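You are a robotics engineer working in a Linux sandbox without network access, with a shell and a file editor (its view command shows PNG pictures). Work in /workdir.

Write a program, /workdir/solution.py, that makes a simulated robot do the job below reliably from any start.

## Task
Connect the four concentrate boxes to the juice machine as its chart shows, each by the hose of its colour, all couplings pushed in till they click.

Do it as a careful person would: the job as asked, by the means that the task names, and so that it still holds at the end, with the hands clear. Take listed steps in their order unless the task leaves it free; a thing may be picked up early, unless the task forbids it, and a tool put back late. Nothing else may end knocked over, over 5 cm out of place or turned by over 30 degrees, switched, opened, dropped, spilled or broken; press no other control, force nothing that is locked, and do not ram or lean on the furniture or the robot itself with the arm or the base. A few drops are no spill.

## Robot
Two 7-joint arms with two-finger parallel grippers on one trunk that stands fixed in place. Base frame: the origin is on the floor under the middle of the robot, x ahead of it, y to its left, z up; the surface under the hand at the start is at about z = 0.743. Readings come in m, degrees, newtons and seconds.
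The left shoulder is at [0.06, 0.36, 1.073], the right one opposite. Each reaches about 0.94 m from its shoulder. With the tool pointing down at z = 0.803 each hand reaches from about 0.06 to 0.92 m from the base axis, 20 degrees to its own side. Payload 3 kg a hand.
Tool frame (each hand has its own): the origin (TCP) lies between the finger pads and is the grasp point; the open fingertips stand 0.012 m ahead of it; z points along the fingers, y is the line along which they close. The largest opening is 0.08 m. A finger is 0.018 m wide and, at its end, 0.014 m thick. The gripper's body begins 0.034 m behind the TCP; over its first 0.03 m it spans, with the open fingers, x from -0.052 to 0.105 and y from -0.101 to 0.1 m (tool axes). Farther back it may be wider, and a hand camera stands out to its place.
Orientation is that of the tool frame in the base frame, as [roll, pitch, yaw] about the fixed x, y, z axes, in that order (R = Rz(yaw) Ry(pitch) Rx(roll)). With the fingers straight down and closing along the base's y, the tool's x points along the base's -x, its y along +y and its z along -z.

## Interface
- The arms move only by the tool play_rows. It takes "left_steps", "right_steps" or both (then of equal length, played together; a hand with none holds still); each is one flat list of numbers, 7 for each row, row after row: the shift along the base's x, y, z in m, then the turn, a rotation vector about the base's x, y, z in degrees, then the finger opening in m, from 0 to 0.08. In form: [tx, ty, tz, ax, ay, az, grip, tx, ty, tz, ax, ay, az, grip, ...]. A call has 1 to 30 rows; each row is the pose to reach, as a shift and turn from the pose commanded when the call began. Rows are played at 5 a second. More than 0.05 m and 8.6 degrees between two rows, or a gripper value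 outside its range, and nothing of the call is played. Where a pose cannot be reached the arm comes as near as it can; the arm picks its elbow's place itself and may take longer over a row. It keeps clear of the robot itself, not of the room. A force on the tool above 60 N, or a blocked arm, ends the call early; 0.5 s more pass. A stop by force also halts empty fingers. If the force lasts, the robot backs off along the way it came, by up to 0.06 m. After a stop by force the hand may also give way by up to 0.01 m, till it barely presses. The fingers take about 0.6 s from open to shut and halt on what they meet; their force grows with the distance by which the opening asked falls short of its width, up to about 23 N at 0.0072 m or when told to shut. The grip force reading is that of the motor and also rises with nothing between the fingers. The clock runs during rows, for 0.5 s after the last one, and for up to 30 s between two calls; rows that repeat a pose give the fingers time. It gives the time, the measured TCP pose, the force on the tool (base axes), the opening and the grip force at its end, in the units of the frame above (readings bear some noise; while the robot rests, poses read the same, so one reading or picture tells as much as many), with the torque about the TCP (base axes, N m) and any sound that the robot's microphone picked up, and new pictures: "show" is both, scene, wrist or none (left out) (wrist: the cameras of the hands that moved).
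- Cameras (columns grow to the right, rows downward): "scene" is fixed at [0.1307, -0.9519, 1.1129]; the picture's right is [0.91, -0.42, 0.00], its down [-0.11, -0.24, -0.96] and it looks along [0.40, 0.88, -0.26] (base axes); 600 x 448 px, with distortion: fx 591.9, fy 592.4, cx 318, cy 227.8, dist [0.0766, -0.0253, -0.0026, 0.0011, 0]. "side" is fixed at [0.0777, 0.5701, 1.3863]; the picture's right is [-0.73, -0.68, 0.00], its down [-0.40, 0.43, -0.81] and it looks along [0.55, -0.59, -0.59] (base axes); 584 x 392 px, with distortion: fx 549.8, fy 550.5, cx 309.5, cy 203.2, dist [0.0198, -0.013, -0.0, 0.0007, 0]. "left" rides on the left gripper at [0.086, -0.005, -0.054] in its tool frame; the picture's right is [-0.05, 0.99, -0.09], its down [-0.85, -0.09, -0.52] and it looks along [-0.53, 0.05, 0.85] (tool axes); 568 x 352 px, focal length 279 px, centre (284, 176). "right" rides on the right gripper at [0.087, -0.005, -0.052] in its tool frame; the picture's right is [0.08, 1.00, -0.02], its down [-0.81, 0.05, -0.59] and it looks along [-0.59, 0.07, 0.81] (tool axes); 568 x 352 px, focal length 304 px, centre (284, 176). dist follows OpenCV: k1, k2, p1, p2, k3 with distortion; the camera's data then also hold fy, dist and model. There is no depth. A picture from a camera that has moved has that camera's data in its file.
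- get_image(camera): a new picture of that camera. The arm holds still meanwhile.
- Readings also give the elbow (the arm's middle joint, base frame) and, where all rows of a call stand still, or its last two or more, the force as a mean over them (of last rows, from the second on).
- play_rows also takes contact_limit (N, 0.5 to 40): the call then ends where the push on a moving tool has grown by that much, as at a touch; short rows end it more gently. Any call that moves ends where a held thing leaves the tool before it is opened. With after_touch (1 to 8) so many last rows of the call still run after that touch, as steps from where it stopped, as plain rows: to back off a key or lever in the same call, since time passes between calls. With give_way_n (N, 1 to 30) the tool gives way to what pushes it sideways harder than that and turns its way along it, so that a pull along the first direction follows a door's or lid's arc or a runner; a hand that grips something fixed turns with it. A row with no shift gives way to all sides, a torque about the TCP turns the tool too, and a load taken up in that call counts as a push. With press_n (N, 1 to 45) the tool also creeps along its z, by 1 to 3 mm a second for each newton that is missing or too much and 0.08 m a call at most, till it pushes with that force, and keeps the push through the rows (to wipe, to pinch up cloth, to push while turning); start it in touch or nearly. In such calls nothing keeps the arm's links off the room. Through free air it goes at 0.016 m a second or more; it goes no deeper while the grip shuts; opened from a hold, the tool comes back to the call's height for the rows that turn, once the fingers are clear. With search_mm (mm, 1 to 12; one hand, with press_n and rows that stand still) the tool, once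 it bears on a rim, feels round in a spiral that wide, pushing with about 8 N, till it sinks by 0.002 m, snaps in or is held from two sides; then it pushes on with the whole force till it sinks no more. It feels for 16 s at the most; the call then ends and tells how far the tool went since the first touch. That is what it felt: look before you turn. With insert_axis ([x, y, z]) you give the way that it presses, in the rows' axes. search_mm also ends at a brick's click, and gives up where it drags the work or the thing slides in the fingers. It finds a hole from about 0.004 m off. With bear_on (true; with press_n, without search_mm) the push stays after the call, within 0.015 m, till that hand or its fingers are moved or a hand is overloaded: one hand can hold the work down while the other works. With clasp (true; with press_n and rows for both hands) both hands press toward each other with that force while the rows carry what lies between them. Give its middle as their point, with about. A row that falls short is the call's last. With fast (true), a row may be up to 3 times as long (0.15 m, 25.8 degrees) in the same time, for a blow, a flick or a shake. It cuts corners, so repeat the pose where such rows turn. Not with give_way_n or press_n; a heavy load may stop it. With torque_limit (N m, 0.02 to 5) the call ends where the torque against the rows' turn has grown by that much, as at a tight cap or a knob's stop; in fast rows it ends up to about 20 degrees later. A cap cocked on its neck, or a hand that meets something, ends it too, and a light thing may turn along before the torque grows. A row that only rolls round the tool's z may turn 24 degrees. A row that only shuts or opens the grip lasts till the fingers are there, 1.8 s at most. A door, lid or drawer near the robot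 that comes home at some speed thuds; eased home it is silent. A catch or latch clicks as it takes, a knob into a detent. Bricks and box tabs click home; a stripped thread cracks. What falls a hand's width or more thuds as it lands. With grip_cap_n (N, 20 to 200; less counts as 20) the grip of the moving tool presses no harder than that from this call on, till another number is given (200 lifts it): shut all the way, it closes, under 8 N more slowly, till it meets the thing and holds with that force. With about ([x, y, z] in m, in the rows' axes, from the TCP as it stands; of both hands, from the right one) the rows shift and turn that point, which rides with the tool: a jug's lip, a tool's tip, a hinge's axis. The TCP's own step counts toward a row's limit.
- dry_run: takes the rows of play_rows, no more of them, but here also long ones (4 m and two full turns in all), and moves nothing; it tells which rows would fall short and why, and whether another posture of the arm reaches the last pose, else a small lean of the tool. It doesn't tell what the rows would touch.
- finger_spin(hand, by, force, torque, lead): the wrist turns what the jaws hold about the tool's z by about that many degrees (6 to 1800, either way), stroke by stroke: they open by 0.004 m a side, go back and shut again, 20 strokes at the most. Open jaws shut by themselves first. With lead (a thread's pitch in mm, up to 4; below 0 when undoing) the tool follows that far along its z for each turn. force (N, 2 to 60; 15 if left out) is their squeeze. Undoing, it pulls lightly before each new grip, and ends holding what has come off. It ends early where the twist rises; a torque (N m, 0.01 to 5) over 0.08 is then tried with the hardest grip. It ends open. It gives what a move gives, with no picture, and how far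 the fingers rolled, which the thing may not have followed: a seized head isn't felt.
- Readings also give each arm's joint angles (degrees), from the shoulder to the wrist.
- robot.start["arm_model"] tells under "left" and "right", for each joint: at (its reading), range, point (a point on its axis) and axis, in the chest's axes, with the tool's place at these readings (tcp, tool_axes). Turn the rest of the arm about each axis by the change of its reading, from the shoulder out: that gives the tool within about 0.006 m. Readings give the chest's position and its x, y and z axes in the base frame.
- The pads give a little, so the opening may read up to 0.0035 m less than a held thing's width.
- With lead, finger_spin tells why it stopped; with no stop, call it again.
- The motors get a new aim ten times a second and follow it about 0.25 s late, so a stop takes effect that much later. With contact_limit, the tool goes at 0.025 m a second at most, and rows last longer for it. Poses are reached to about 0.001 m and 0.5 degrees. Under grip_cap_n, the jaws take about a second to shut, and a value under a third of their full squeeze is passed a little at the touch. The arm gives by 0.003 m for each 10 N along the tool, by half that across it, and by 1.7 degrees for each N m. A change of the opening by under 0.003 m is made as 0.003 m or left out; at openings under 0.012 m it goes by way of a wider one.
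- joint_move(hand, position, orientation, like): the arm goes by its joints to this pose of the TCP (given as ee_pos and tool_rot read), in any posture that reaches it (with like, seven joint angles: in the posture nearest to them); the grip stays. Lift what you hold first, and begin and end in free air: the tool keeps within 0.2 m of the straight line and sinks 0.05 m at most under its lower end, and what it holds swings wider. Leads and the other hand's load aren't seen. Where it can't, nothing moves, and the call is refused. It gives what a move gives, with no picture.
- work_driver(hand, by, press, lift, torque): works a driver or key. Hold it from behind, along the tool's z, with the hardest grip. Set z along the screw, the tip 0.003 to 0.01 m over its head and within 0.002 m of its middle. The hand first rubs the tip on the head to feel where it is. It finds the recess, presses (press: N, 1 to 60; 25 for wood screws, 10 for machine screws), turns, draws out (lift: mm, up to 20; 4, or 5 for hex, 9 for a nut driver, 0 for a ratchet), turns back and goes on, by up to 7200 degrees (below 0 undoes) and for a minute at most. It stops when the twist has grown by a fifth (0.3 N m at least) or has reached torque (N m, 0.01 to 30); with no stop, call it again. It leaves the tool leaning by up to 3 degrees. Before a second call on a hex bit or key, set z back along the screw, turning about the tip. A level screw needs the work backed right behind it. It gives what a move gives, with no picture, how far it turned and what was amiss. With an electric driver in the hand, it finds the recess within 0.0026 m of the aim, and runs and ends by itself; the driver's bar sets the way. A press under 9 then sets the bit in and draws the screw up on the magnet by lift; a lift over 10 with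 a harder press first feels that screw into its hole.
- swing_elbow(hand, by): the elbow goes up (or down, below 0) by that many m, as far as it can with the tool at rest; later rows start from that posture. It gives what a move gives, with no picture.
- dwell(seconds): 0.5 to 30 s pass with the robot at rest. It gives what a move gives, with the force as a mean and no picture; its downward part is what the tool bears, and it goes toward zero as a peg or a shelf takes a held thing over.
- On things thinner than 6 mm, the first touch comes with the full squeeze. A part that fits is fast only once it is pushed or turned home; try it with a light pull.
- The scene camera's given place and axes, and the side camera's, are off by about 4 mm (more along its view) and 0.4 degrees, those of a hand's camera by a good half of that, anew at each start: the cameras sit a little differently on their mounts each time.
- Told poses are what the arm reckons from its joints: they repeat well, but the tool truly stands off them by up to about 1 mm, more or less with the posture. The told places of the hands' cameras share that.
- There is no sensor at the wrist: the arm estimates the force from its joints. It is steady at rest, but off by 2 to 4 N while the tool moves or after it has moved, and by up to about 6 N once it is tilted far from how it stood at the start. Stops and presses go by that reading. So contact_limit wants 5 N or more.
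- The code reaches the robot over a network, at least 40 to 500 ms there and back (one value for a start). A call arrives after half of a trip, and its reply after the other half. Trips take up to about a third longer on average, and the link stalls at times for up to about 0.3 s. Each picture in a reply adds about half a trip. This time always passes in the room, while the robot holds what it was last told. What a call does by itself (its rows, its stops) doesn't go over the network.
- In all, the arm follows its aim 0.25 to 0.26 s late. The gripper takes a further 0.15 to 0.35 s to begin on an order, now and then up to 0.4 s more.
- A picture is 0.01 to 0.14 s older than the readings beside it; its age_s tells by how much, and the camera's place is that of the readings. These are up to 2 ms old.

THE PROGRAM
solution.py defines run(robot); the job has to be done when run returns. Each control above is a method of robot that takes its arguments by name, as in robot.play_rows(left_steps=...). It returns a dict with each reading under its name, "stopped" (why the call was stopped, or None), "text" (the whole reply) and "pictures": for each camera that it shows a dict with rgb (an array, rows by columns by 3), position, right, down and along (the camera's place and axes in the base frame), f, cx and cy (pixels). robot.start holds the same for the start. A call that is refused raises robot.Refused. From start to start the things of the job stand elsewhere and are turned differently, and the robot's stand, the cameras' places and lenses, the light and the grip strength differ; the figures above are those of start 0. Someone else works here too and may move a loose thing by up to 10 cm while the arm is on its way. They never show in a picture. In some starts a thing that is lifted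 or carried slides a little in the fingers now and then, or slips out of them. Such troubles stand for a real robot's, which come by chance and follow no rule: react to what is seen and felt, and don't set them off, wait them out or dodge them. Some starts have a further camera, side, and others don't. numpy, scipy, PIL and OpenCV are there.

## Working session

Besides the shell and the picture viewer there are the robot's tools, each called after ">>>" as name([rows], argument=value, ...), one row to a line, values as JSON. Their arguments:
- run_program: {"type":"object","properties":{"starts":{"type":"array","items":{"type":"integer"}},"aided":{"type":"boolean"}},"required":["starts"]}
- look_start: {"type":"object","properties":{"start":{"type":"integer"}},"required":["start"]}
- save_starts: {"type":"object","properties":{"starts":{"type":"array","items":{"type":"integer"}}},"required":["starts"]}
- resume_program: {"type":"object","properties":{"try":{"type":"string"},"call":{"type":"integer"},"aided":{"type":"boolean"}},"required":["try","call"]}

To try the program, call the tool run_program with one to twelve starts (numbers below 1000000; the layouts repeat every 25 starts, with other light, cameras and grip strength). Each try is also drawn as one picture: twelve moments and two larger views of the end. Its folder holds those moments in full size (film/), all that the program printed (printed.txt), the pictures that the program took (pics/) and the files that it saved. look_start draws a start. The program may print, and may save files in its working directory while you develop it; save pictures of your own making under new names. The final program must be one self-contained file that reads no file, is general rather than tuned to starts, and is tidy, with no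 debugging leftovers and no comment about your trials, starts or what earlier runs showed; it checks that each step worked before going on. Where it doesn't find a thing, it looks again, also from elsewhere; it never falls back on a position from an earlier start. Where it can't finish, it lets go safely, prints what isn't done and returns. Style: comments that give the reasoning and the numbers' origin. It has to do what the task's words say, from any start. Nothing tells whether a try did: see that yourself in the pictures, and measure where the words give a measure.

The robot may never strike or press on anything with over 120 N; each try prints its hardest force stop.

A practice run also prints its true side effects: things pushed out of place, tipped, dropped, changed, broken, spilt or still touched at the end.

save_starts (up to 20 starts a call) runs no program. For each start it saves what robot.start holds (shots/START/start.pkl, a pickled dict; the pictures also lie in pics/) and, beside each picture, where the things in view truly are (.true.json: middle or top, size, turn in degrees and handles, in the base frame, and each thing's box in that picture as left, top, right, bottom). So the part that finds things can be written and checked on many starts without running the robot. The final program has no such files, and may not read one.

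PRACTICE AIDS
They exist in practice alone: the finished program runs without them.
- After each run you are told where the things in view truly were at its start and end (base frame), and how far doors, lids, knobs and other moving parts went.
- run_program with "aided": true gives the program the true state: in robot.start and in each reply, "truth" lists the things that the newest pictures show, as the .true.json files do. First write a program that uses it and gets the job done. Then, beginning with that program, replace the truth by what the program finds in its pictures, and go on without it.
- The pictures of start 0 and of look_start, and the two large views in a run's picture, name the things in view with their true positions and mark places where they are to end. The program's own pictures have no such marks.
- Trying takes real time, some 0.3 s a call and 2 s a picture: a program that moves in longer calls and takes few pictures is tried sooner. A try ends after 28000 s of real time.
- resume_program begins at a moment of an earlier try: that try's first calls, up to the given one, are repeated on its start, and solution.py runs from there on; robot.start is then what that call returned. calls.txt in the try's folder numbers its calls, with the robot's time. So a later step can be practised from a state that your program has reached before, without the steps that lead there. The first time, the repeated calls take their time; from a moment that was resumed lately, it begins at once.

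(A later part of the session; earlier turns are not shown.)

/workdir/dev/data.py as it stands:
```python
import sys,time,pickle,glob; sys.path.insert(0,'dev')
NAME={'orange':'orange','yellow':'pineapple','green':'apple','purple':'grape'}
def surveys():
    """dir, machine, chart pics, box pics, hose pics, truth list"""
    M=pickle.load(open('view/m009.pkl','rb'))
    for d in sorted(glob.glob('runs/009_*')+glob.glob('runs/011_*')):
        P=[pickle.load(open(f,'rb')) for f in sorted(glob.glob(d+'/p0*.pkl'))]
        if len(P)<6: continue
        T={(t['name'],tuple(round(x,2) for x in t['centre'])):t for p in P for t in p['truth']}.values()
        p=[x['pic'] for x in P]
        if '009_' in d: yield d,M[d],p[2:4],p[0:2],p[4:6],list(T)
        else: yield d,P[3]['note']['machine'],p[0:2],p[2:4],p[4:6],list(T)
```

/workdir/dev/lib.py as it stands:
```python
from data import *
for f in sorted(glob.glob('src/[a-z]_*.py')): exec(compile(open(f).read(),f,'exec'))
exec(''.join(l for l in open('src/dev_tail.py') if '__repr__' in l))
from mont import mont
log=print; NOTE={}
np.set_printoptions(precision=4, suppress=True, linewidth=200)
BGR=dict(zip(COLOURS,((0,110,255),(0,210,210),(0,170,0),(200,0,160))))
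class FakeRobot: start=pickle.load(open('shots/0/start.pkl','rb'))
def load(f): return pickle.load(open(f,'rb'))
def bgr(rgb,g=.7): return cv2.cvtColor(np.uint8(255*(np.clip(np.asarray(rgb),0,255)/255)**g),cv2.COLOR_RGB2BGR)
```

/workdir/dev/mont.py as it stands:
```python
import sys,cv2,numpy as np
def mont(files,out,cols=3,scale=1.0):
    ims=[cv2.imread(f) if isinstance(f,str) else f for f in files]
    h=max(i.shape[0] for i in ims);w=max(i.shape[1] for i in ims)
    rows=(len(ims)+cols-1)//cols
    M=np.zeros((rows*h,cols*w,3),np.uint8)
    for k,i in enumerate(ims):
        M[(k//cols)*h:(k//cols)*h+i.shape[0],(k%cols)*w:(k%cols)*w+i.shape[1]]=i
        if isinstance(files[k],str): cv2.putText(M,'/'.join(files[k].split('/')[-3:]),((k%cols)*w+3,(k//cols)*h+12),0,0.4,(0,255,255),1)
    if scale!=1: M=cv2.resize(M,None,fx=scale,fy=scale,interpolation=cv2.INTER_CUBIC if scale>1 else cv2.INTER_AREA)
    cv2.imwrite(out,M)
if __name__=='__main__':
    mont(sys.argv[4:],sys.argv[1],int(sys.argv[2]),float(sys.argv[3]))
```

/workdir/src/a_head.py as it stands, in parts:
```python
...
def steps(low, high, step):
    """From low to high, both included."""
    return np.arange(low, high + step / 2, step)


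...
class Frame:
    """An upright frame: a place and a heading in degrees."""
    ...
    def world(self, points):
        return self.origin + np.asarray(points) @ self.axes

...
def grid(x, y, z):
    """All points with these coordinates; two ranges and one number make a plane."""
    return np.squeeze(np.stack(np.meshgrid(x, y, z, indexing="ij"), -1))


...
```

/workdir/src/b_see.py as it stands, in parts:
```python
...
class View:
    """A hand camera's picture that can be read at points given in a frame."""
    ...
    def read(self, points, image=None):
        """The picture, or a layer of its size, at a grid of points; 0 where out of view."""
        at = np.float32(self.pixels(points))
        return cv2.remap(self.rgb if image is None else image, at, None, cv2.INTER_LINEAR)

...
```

>>> run_program(starts=[202,206,224,305,310,315], aided=true)

```text
start 202: the program ran to its end; ended at 733 s after 326 calls; force stops 4, the hardest at 62 N; side effects: none; picture: runs/013_start202/film.png
truly, at the start (base frame, m): orange hose middle [0.593, -0.114, 0.74]; orange coupling middle [0.656, 0.161, 0.744], turned -14.0 degrees; orange coupling middle [0.587, -0.4, 0.744], turned 86.0 degrees; green hose middle [0.44, -0.269, 0.74]; green coupling middle [0.46, 0.015, 0.744], turned 102.0 degrees; green coupling middle [0.422, -0.553, 0.744], turned 154.0 degrees; purple hose middle [0.543, -0.286, 0.742]; purple coupling middle [0.582, -0.008, 0.745], turned -87.0 degrees; purple coupling middle [0.507, -0.563, 0.744], turned -170.0 degrees; yellow hose middle [0.492, -0.168, 0.74]; yellow coupling middle [0.509, 0.117, 0.744], turned 142.0 degrees; yellow coupling middle [0.474, -0.454, 0.744], turned 167.0 degrees; apple concentrate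 box middle [0.758, 0.029, 0.83], turned -79.0 degrees; orange concentrate box middle [0.811, 0.193, 0.83], turned -64.0 degrees; grape concentrate box middle [0.721, -0.494, 0.83], turned -102.0 degrees; pineapple concentrate box middle [0.728, -0.643, 0.83], turned -106.0 degrees
truly, at the end (base frame, m): orange hose middle [0.566, 0.017, 0.749]; orange coupling middle [0.743, 0.196, 0.785], turned 68.0 degrees; orange coupling middle [0.469, -0.249, 0.744], turned 162.0 degrees; green hose middle [0.505, -0.095, 0.751]; green coupling middle [0.725, 0.042, 0.785], turned -101.0 degrees; green coupling middle [0.393, -0.341, 0.744], turned 171.0 degrees; purple hose middle [0.558, -0.288, 0.749]; purple coupling middle [0.614, -0.02, 0.744], turned 155.0 degrees; purple coupling middle [0.661, -0.492, 0.785], turned 178.0 degrees; yellow hose middle [0.494, -0.438, 0.75]; yellow coupling middle [0.461, -0.161, 0.744], turned -6.0 degrees; yellow coupling middle [0.644, -0.639, 0.786], turned -15.0 degrees
Not done: the orange hose isn't connected to the machine.
Not done: the yellow hose isn't connected to the machine.
Not done: the green hose isn't connected to the machine.
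Not done: the purple hose isn't connected to the machine.

start 206: the program ran to its end; ended at 632 s after 318 calls; force stops 2, the hardest at 96 N; side effects: none; picture: runs/013_start206/film.png
truly, at the start (base frame, m): orange hose middle [0.613, -0.057, 0.749]; orange coupling middle [0.613, 0.229, 0.753], turned 172.0 degrees; orange coupling middle [0.613, -0.343, 0.753], turned 140.0 degrees; green hose middle [0.483, -0.097, 0.751]; green coupling middle [0.421, 0.173, 0.753], turned -12.0 degrees; green coupling middle [0.481, -0.381, 0.753], turned 155.0 degrees; purple hose middle [0.625, -0.135, 0.751]; purple coupling middle [0.69, 0.143, 0.753], turned 160.0 degrees; purple coupling middle [0.578, -0.417, 0.753], turned 5.0 degrees; yellow hose middle [0.495, 0.003, 0.75]; yellow coupling middle [0.511, 0.285, 0.753], turned -5.0 degrees; yellow coupling middle [0.527, -0.269, 0.754], turned -68.0 degrees; apple concentrate box middle [0.746, 0.27, 0.839], turned -64.0 degrees; orange concentrate box middle [0.753, 0.471, 0.839], turned -29.0 degrees; grape concentrate box middle [0.746, -0.248, 0.839], turned -99.0 degrees; pineapple concentrate box middle [0.783, -0.461, 0.839], turned -122.0 degrees
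truly, at the end (base frame, m): orange hose middle [0.574, -0.018, 0.752]; orange coupling middle [0.642, 0.259, 0.753], turned -25.0 degrees; orange coupling middle [0.565, -0.301, 0.754], turned -168.0 degrees; green hose middle [0.525, -0.269, 0.755]; green coupling middle [0.441, -0.004, 0.753], turned 26.0 degrees; green coupling middle [0.508, -0.547, 0.753], turned 163.0 degrees; purple hose middle [0.538, -0.12, 0.755]; purple coupling middle [0.519, 0.142, 0.753], turned 170.0 degrees; purple coupling middle [0.713, -0.257, 0.794], turned 141.0 degrees; yellow hose middle [0.595, -0.223, 0.773]; yellow coupling middle [0.712, -0.032, 0.794], turned -72.0 degrees; yellow coupling middle [0.713, -0.411, 0.794], turned 0.0 degrees; grape concentrate box middle [0.805, -0.257, 0.839], turned -90.0 degrees; apple concentrate box middle [0.804, 0.306, 0.839], turned -89.0 degrees
Not done: the orange hose isn't connected to the machine.
Not done: the orange hose isn't connected to the box.
Not done: the green hose isn't connected to the machine.
Not done: the green hose isn't connected to the box.
Not done: the purple hose isn't connected to the machine.

start 224: the program ran to its end; ended at 703 s after 334 calls; force stops 2, the hardest at 60 N; side effects: none; picture: runs/013_start224/film.png
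truly, at the start (base frame, m): orange hose middle [0.601, -0.027, 0.738]; orange coupling middle [0.601, 0.259, 0.741], turned 170.0 degrees; orange coupling middle [0.581, -0.313, 0.742], turned -97.0 degrees; green hose middle [0.431, -0.19, 0.737]; green coupling middle [0.376, 0.091, 0.741], turned 87.0 degrees; green coupling middle [0.463, -0.475, 0.741], turned 116.0 degrees; purple hose middle [0.554, -0.107, 0.737]; purple coupling middle [0.553, 0.173, 0.741], turned -16.0 degrees; purple coupling middle [0.64, -0.375, 0.741], turned 158.0 degrees; yellow hose middle [0.501, 0.033, 0.737]; yellow coupling middle [0.511, 0.319, 0.741], turned -14.0 degrees; yellow coupling middle [0.513, -0.253, 0.741], turned 175.0 degrees; grape concentrate box middle [0.749, -0.337, 0.827], turned -98.0 degrees; apple concentrate box middle [0.727, 0.14, 0.827], turned -61.0 degrees; orange concentrate box middle [0.733, 0.342, 0.827], turned -133.0 degrees; pineapple concentrate box middle [0.761, -0.516, 0.827], turned -130.0 degrees
truly, at the end (base frame, m): orange hose middle [0.539, 0.103, 0.748]; orange coupling middle [0.592, 0.33, 0.742], turned -80.0 degrees; orange coupling middle [0.693, -0.037, 0.782], turned 149.0 degrees; green hose middle [0.431, -0.19, 0.737]; green coupling middle [0.376, 0.091, 0.741], turned 87.0 degrees; green coupling middle [0.463, -0.475, 0.741], turned 116.0 degrees; purple hose middle [0.502, -0.163, 0.749]; purple coupling middle [0.482, 0.115, 0.741], turned -6.0 degrees; purple coupling middle [0.642, -0.363, 0.78], turned -118.0 degrees; yellow hose middle [0.469, 0.018, 0.737]; yellow coupling middle [0.508, 0.3, 0.741], turned 163.0 degrees; yellow coupling middle [0.497, -0.263, 0.741], turned -165.0 degrees
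Not done: the orange hose isn't connected to the box.
Not done: the yellow hose isn't connected to the machine.
Not done: the yellow hose isn't connected to the box.
Not done: the green hose isn't connected to the machine.
Not done: the green hose isn't connected to the box.
Not done: the purple hose isn't connected to the machine.
Not done: the purple hose isn't connected to the box.

start 305: the program ran to its end; ended at 794 s after 392 calls; force stops 3, the hardest at 102 N; side effects: none; picture: runs/013_start305/film.png
truly, at the start (base frame, m): orange hose middle [0.643, -0.003, 0.75]; orange coupling middle [0.644, 0.283, 0.755], turned 27.0 degrees; orange coupling middle [0.683, -0.283, 0.755], turned 172.0 degrees; green hose middle [0.457, -0.087, 0.75]; green coupling middle [0.506, 0.193, 0.755], turned 84.0 degrees; green coupling middle [0.471, -0.366, 0.755], turned -180.0 degrees; purple hose middle [0.557, -0.215, 0.75]; purple coupling middle [0.549, 0.071, 0.755], turned 63.0 degrees; purple coupling middle [0.57, -0.501, 0.755], turned 157.0 degrees; yellow hose middle [0.596, -0.113, 0.75]; yellow coupling middle [0.569, 0.172, 0.755], turned 8.0 degrees; yellow coupling middle [0.628, -0.397, 0.755], turned -179.0 degrees; apple concentrate box middle [0.752, 0.106, 0.841], turned -97.0 degrees; orange concentrate box middle [0.791, 0.267, 0.841], turned -66.0 degrees; grape concentrate box middle [0.78, -0.358, 0.841], turned -90.0 degrees; pineapple concentrate box middle [0.741, -0.54, 0.841], turned -41.0 degrees
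truly, at the end (base frame, m): orange hose middle [0.558, -0.004, 0.755]; orange coupling middle [0.568, 0.283, 0.755], turned -11.0 degrees; orange coupling middle [0.581, -0.285, 0.755], turned 111.0 degrees; green hose middle [0.446, -0.093, 0.75]; green coupling middle [0.503, 0.185, 0.755], turned 168.0 degrees; green coupling middle [0.434, -0.372, 0.755], turned -170.0 degrees; purple hose middle [0.568, -0.218, 0.759]; purple coupling middle [0.59, 0.039, 0.755], turned -115.0 degrees; purple coupling middle [0.727, -0.354, 0.795], turned -155.0 degrees; yellow hose middle [0.589, -0.254, 0.761]; yellow coupling middle [0.732, -0.145, 0.795], turned -26.0 degrees; yellow coupling middle [0.704, -0.443, 0.755], turned -135.0 degrees
Not done: the orange hose isn't connected to the machine.
Not done: the orange hose isn't connected to the box.
Not done: the yellow hose isn't connected to the box.
Not done: the green hose isn't connected to the machine.
Not done: the green hose isn't connected to the box.
Not done: the purple hose isn't connected to the machine.

start 310: the program ran to its end; ended at 93 s after 45 calls; force stops 0; side effects: none; picture: runs/013_start310/film.png
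truly, at the start (base frame, m): orange hose middle [0.609, 0.102, 0.74]; orange coupling middle [0.633, 0.384, 0.744], turned -18.0 degrees; orange coupling middle [0.619, -0.185, 0.744], turned -8.0 degrees; green hose middle [0.459, -0.04, 0.741]; green coupling middle [0.423, 0.242, 0.744], turned 168.0 degrees; green coupling middle [0.512, -0.318, 0.744], turned -170.0 degrees; purple hose middle [0.558, 0.09, 0.74]; purple coupling middle [0.526, 0.363, 0.744], turned -171.0 degrees; purple coupling middle [0.534, -0.193, 0.744], turned 179.0 degrees; yellow hose middle [0.454, 0.053, 0.742]; yellow coupling middle [0.467, 0.337, 0.744], turned 148.0 degrees; yellow coupling middle [0.453, -0.229, 0.745], turned -61.0 degrees; apple concentrate box middle [0.724, 0.262, 0.83], turned -88.0 degrees; pineapple concentrate box middle [0.705, -0.342, 0.83], turned -72.0 degrees; grape concentrate box middle [0.765, -0.178, 0.83], turned -71.0 degrees; orange concentrate box middle [0.738, 0.445, 0.83], turned -98.0 degrees
truly, at the end (base frame, m): orange hose middle [0.609, 0.102, 0.74]; orange coupling middle [0.633, 0.384, 0.744], turned -18.0 degrees; orange coupling middle [0.619, -0.185, 0.744], turned -8.0 degrees; green hose middle [0.459, -0.04, 0.741]; green coupling middle [0.423, 0.242, 0.744], turned 168.0 degrees; green coupling middle [0.512, -0.318, 0.744], turned -170.0 degrees; purple hose middle [0.558, 0.09, 0.74]; purple coupling middle [0.526, 0.363, 0.744], turned -171.0 degrees; purple coupling middle [0.534, -0.193, 0.744], turned 179.0 degrees; yellow hose middle [0.454, 0.053, 0.742]; yellow coupling middle [0.467, 0.337, 0.744], turned 148.0 degrees; yellow coupling middle [0.453, -0.229, 0.745], turned -61.0 degrees; pineapple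 concentrate box middle [0.705, -0.342, 0.83], turned -72.0 degrees; grape concentrate box middle [0.774, -0.173, 0.83], turned -74.0 degrees
Stopped: the four boxes can't be made out.
Not done: the orange hose isn't connected to the machine.
Not done: the orange hose isn't connected to the box.
Not done: the yellow hose isn't connected to the machine.
Not done: the yellow hose isn't connected to the box.
Not done: the green hose isn't connected to the machine.
Not done: the green hose isn't connected to the box.
Not done: the purple hose isn't connected to the machine.
Not done: the purple hose isn't connected to the box.

start 315: the program ran to its end; ended at 674 s after 320 calls; force stops 3, the hardest at 60 N; side effects: none; picture: runs/013_start315/film.png
truly, at the start (base frame, m): orange hose middle [0.683, -0.029, 0.756]; orange coupling middle [0.663, 0.257, 0.759], turned 171.0 degrees; orange coupling middle [0.734, -0.31, 0.759], turned 21.0 degrees; green hose middle [0.493, 0.025, 0.754]; green coupling middle [0.462, 0.308, 0.759], turned 32.0 degrees; green coupling middle [0.589, -0.237, 0.759], turned -156.0 degrees; purple hose middle [0.619, -0.122, 0.754]; purple coupling middle [0.573, 0.159, 0.759], turned 13.0 degrees; purple coupling middle [0.723, -0.387, 0.759], turned 74.0 degrees; yellow hose middle [0.676, -0.095, 0.756]; yellow coupling middle [0.755, 0.173, 0.759], turned 172.0 degrees; yellow coupling middle [0.604, -0.363, 0.759], turned -13.0 degrees; grape concentrate box middle [0.853, -0.245, 0.845], turned -77.0 degrees; apple concentrate box middle [0.842, 0.225, 0.845], turned -69.0 degrees; orange concentrate box middle [0.832, 0.367, 0.845], turned -76.0 degrees; pineapple concentrate box middle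 [0.876, -0.472, 0.845], turned -112.0 degrees
truly, at the end (base frame, m): orange hose middle [0.637, 0.157, 0.764]; orange coupling middle [0.755, 0.372, 0.799], turned -32.0 degrees; orange coupling middle [0.639, -0.123, 0.759], turned -82.0 degrees; green hose middle [0.52, 0.046, 0.757]; green coupling middle [0.456, 0.322, 0.759], turned -179.0 degrees; green coupling middle [0.642, -0.21, 0.759], turned -62.0 degrees; purple hose middle [0.602, -0.091, 0.763]; purple coupling middle [0.773, 0.059, 0.799], turned 2.0 degrees; purple coupling middle [0.643, -0.332, 0.759], turned -148.0 degrees; yellow hose middle [0.632, -0.009, 0.756]; yellow coupling middle [0.687, 0.271, 0.759], turned -94.0 degrees; yellow coupling middle [0.537, -0.278, 0.759], turned -22.0 degrees
Not done: the orange hose isn't connected to the machine.
Not done: the yellow hose isn't connected to the machine.
Not done: the yellow hose isn't connected to the box.
Not done: the green hose isn't connected to the machine.
Not done: the green hose isn't connected to the box.
Not done: the purple hose isn't connected to the box.
```

```bash
cd /workdir && cat > dev/short.sh <<'EOF'
#!/bin/bash
sed -E "s/hand out of reach, approached as far as the arm can: //; s/\(1 is at the shoulder\)//; s/the force on the tool changed by as much as was asked; the c/TOUCH/; s/the force on the tool passed its limit at ([0-9]+) N \(the reading./OVER\1/; s/'contact_limit': /cl/; s/'press_n': /pr/; s/'give_way_n': /gw/; s/'search_mm': /se/; s/it sank and bears again, or is held from two sides/SANK/; s/np.float64//g; s/the (left|right) tool went since the first touch/went/; s/ +/ /g; s/, /,/g" | cut -c1-${1:-170}
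EOF
chmod +x dev/short.sh; for d in runs/013*; do echo $d; grep -E 'passed its|out of reach' $d/log.txt | sed -E 's/F \[[^]]*\] //' | dev/short.sh 150 | head -5; done; grep -E '^(GRIP|plug|hole|table)' runs/013_start202/log.txt | dev/short.sh
```

```text
runs/013_start202
 c13 t30.2 l [0.1092 0.4831 0.1001] -72 42 0 gap 0.0099 {cl12} OVER60 
 c20 t48.7 r [-0.0078 -0.4497 0.1006] -2 41 -0 gap 0.0099 OVER60 
 c131 t297.2 l [-0.0215 0.4246 0.0576] -0 28 1 gap 0.017 {pr34} OVER60 ['heard: snap']
 c152 t343.0 r [-0.0202 -0.2681 0.0577] 1 26 -0 gap 0.017 {pr34} OVER62 ['heard: snap']
runs/013_start206
 c84 t184.6 r [-0.0311 -0.2513 0.0582] 0 30 -1 gap 0.0168 {pr28,se6} SANK; the comm ['right row 11 (row 11: joint 3 at its end ; short by 0.0 m and 0.
 c188 t393.4 l [-0.0243 0.2203 0.1057] 57 30 -3 gap 0.0168 OVER91 
 c214 t445.3 l [-0.0196 0.2431 0.1115] 53 29 2 gap 0.0174 OVER96 
 c273 t549.9 r [-0.052 -0.4057 0.1639] 1 29 0 gap 0.0479 MISS 0.110 ['right row 2 (row 2: joint 6,7 at its end ; short by 0.009 m and 1.0 degree']
 c274 t551.1 l [-0.314 0.5169 0.4532] 0 -1 -0 gap 0.0801 MISS 0.245 ['right row 1 (row 1: joint 6,7 at its end ; short by 0.032 m and 4.0 degree']
runs/013_start224
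 c82 t177.0 l [-0.0242 0.2275 0.1003] 8 42 0 gap 0.0078 {cl24} OVER60 
 c84 t181.2 l [-0.0208 0.2273 0.1003] 8 42 -1 gap 0.0 OVER60 
 c215 t441.8 l [-0.0864 0.5052 0.1058] -53 30 0 gap 0.0171 MISS 0.089 ['left row 3 (row 3: joint 5,6 at its end ; short by 0.02 m and 1.0 degrees)']
 c217 t445.6 l [-0.0534 0.4864 0.0852] -53 30 1 gap 0.0171 {cl7} ['left row 16 (row 16: joint 5,6 at its end ; short by 0.004 m and 1.0 degre']
 c218 t448.3 l [-0.0317 0.4737 0.0711] -53 30 2 gap 0.0171 MISS 0.038 {cl7} ['left row 11 (row 11: joint 5,6 at its end ; short by 0.004 m and 1.0 deg
runs/013_start305
 c27 t61.5 l [-0.0761 0.1978 0.0987] -4 41 0 gap 0.0 {cl24} OVER74 
 c78 t174.9 r [-0.0234 -0.3782 0.105 ] 17 42 0 gap 0.0102 {cl24} OVER102
 c102 t222.7 l [-0.0348 0.207 0.0998] -2 42 -0 gap 0.0078 {cl24} OVER60 
 c267 t545.7 r [-0.1603 -0.3744 0.1587] -84 30 -0 gap 0.0342 MISS 0.118 ['right row 4 (row 4: joint 3,7 at its end ; short by 0.029 m and 1.0 degree']
 c268 t547.2 r [-0.1599 -0.3754 0.1493] -83 29 -1 gap 0.0342 {cl7} ['right row 5 (row 5: joint 3,7 at its end ; short by 0.005 m and 1.0 degree']
runs/013_start310
 c37 t86.2 l [-0.2667 0.3944 0.4692] 0 8 -0 gap 0.0802 MISS 0.120 ['right row 3 (row 3: joint 5,6 at its end ; short by 0.029 m and 3.0 degree']
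 c37 t86.2 r [-0.1767 -0.2505 0.3381] 7 32 1 gap 0.0798 MISS 0.162 ['right row 3 (row 3: joint 5,6 at its end ; short by 0.029 m and 3.0 degree']
 c40 t89.4 l [-0.283 0.3742 0.5022] 0 13 0 gap 0.0802 MISS 0.042 ['right row 1 (row 1: joint 5,6 at its end ; short by 0.038 m and 3.0 degree']
 c40 t89.4 r [-0.179 -0.2505 0.3394] 7 32 0 gap 0.0798 MISS 0.240 ['right row 1 (row 1: joint 5,6 at its end ; short by 0.038 m and 3.0 degree']
 c43 t92.2 l [-0.2737 0.3389 0.5048] 0 14 0 gap 0.0802 MISS 0.150 ['right row 1 (row 1: joint 5,6 at its end ; short by 0.038 m and 3.0 degree']
runs/013_start315
 c15 t32.8 l [-0.0118 0.4206 0.1028] 1 42 -0 gap 0.0101 OVER60 
 c31 t72.2 l [-0.0079 0.3049 0.1735] 2 8 -0 gap 0.0 OVER60 
 c71 t167.3 r [-0.0336 -0.208 0.1002] 4 42 1 gap 0.0101 {cl24} OVER60 
 c206 t438.7 r [-0.135 0.212 0.2661] 68 -1 -0 gap 0.0796 MISS 0.055 ['right row 12 (row 12: the arm is stretched; short by 0.009 m and 1.0 degrees)']
 c206 t438.7 l [-0.3521 0.6008 0.4507] 0 -0 -0 gap 0.0799 ['right row 12 (row 12: the arm is stretched; short by 0.009 m and 1.0 degrees)']
table True -0.0013999999999999464 0.7351
GRIP right (-0.092 -0.183 0.0132 h-64 t5) -> (-0.112 -0.183 0.0132 h-69 t5)
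GRIP right (-0.117 -0.171 0.0155 h-75 t30)
hole 0.51 [((0.0005),(-0.002))]
GRIP right (-0.119 -0.172 0.0155 h-72 t30)
hole 0.52 [((0.0005),(-0.0015))]
GRIP left (-0.092 0.367 0.0154 h41 t30) -> (-0.132 0.367 0.0154 h52 t30)
GRIP left (-0.124 0.377 0.0155 h81 t30)
hole 0.93 [((-0.0005),(0.002))]
plug orange/box CLICK [ 0.0155 -0.0009 0.0011]
GRIP right (-0.154 -0.339 0.0155 h-81 t30)
hole 0.98 [((0.0005),(-0.001))]
plug purple/box CLICK [ 0.0208 -0.0016 0.0012]
GRIP right (-0.154 0.212 0.0202 h81 t5) -> (-0.114 0.192 0.0202 h68 t5)
GRIP right (-0.116 0.181 0.0155 h69 t30)
hole 0.49 [((-0.0025),(-0.0015))]
GRIP right (-0.116 0.182 0.0155 h72 t30)
hole 0.48 [((-0.0025),(-0.0015))]
GRIP right (-0.230 0.305 0.0155 h93 t30)
hole 0.52 [((-0.0025),(-0.0015))]
GRIP right (-0.229 0.304 0.0155 h96 t30)
hole 0.32 [((0.011),(-0.0075))]
GRIP right (-0.227 0.306 0.0155 h99 t30)
hole 0.53 [((-0.0025),(-0.0015))]
GRIP right (-0.192 -0.232 0.0155 h-87 t30)
hole 0.98 [((-0.002),(-0.002))]
plug yellow/box CLICK [ 0.0198 -0.0011 0.0013]
GRIP right (-0.268 0.176 0.0155 h81 t30)
hole 0.97 [((-0.0005),(-0.003))]
plug green/box CLICK [ 0.0148 -0.0026 0.0004]
GRIP right (-0.268 -0.164 0.0132 h87 t5) -> (-0.288 -0.144 0.0132 h120 t5)
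GRIP left (-0.289 -0.148 0.0154 h-90 t30) -> (-0.289 -0.148 0.0154 h-70 t30)
```

```bash
cd /workdir && g(){ grep -E "^  c($2) " runs/013_start$1/log.txt | dev/short.sh 200; echo; }; g 202 '1[23]|1[89]|20|129|13[01]|15[012]'; g 315 '1[345]|29|3[01]'; g 305 '2[67]|7[678]'; g 310 '3[0-6]'; for s in 206 224 305; do grep -E '^boxes' runs/013_start$s/log.txt | tail -1| sed -E 's/0\.[0-9]+ h[0-9]+ //g'; done
cat > dev/t6.py <<'EOF'
from lib import *
ims=[]
for f in sorted(glob.glob('runs/013_*/p0*.pkl')):
    p=load(f)
    if 'hole' in p['note']:
        v=View(p['pic'],Frame(*p['note']['machine'])); h=Frame(*p['note']['hole']); s=steps(-.03,.03,.0006)[::-1]
        ims.append(bgr(v.read(h.world(grid(0,s,s))).transpose(1,0,2)))
mont(ims,'view/b.png',13,1)
EOF
python dev/t6.py
```

```text
 c12 t28.9 l [0.1067 0.4865 0.0991] -71 42 0 F [-0.5,7.2,2.3] gap 0.0 MISS 0.005 {cl24} 
 c13 t30.2 l [0.1092 0.4831 0.1001] -72 42 0 F [1.3,1.6,1.4] gap 0.0099 {cl12} OVER60 
 c18 t44.1 r [-0.0137 -0.4495 0.1011] -2 42 0 F [-1.0,-0.1,1.9] gap 0.0 {cl24} 
 c19 t47.2 r [-0.0071 -0.453 0.1004] -2 41 -0 F [-23.2,2.9,1.2] gap 0.0 {pr24,gw4} 
 c20 t48.7 r [-0.0078 -0.4497 0.1006] -2 41 -0 F [-0.8,0.8,1.1] gap 0.0099 OVER60 
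 c129 t285.0 l [-0.0367 0.4258 0.0569] -0 30 0 F [0.5,0.2,1.5] gap 0.017 {cl7} TOUCH 
 c130 t294.4 l [-0.0246 0.4244 0.0589] -0 27 1 F [-0.7,0.7,-0.8] gap 0.017 {pr28,se6} SANK; the comm ['went: [0.0089,-0.0017,0.0017]']
 c131 t297.2 l [-0.0215 0.4246 0.0576] -0 28 1 F [-0.9,-0.2,2.0] gap 0.017 {pr34} OVER60 ['heard: snap']
 c150 t331.9 r [-0.0314 -0.2676 0.0551] -0 30 0 F [-0.9,-1.6,1.7] gap 0.017 {cl7} TOUCH 
 c151 t341.0 r [-0.0229 -0.2683 0.058 ] 1 25 0 F [-2.1,0.6,4.7] gap 0.017 {pr28,se6} SANK; the comm ['went: [0.0073,-0.0019,0.0027]']
 c152 t343.0 r [-0.0202 -0.2681 0.0577] 1 26 -0 F [-0.3,-0.7,1.0] gap 0.017 {pr34} OVER62 ['heard: snap']

 c13 t28.8 l [-0.0146 0.4222 0.1017] 2 42 -0 F [-0.7,4.2,1.2] gap 0.0 {cl12} TOUCH 
 c14 t31.7 l [-0.0114 0.4199 0.1013] 1 41 -0 F [-24.6,-0.1,0.4] gap 0.0 {pr24,gw4} 
 c15 t32.8 l [-0.0118 0.4206 0.1028] 1 42 -0 F [0.2,1.8,3.7] gap 0.0101 OVER60 
 c29 t68.1 l [-0.0098 0.3052 0.1719] 2 8 0 F [-13.2,-1.1,0.6] gap 0.0 {cl12} 
 c30 t71.0 l [-0.0074 0.3049 0.1696] 1 7 0 F [-24.7,-1.9,0.1] gap 0.0 {pr24,gw4} 
 c31 t72.2 l [-0.0079 0.3049 0.1735] 2 8 -0 F [-0.4,0.8,2.9] gap 0.0 OVER60 

 c26 t58.9 l [-0.1137 0.197 0.1 ] -5 43 0 F [1.3,1.7,1.3] gap 0.0 
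 c27 t61.5 l [-0.0761 0.1978 0.0987] -4 41 0 F [-1.8,1.5,1.3] gap 0.0 {cl24} OVER74 
 c76 t170.9 r [-0.0348 -0.3881 0.25 ] 20 42 -0 F [-1.7,0.2,0.4] gap 0.0 
 c76 t170.9 l [-0.3651 0.6551 0.4524] -0 0 -0 F [-0.4,-0.7,-0.7] gap 0.0 
 c77 t173.0 r [-0.0352 -0.3877 0.1005] 20 42 -0 F [-1.5,0.0,3.0] gap 0.0 
 c78 t174.9 r [-0.0234 -0.3782 0.105 ] 17 42 0 F [-1.4,-0.3,1.9] gap 0.0102 {cl24} OVER102

 c30 t67.7 l [-0.1169 0.1863 0.2508] -1 42 -0 F [2.3,1.2,-3.3] gap 0.0 
 c31 t72.1 r [-0.0442 -0.2408 0.2497] 13 42 -0 F [0.0,-0.9,-0.4] gap 0.0 
 c31 t72.1 l [-0.27 0.5142 0.4649] 0 -0 -0 F [-0.3,0.2,0.0] gap 0.0 
 c32 t74.5 r [-0.0428 -0.2405 0.1006] 13 42 -0 F [-0.7,0.4,-2.4] gap 0.0 
 c33 t76.5 r [-0.0298 -0.2384 0.0994] 11 42 0 F [-4.1,-1.9,1.4] gap 0.0 {cl24} TOUCH 
 c34 t79.6 r [-0.0288 -0.24 0.0988] 12 40 1 F [-22.4,-5.2,-2.2] gap 0.0 {pr24,gw4} 
 c35 t81.1 r [-0.0342 -0.2415 0.1004] 12 41 0 F [1.1,2.2,-1.2] gap 0.0 MISS 0.010 
 c36 t83.2 r [-0.1206 -0.2434 0.2502] 12 41 0 F [0.6,-0.6,-1.3] gap 0.0 

boxes 0.100 0.452 51 | 0.090 0.304 0 | 0.074 -0.254 -1 | 0.074 -0.407 0
boxes 0.060 0.366 -53 | 0.065 0.221 8 | 0.082 -0.282 1 | 0.085 -0.431 1
boxes 0.080 0.420 0 | 0.059 0.221 -2 | 0.085 -0.236 1 | 0.079 -0.357 12
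```

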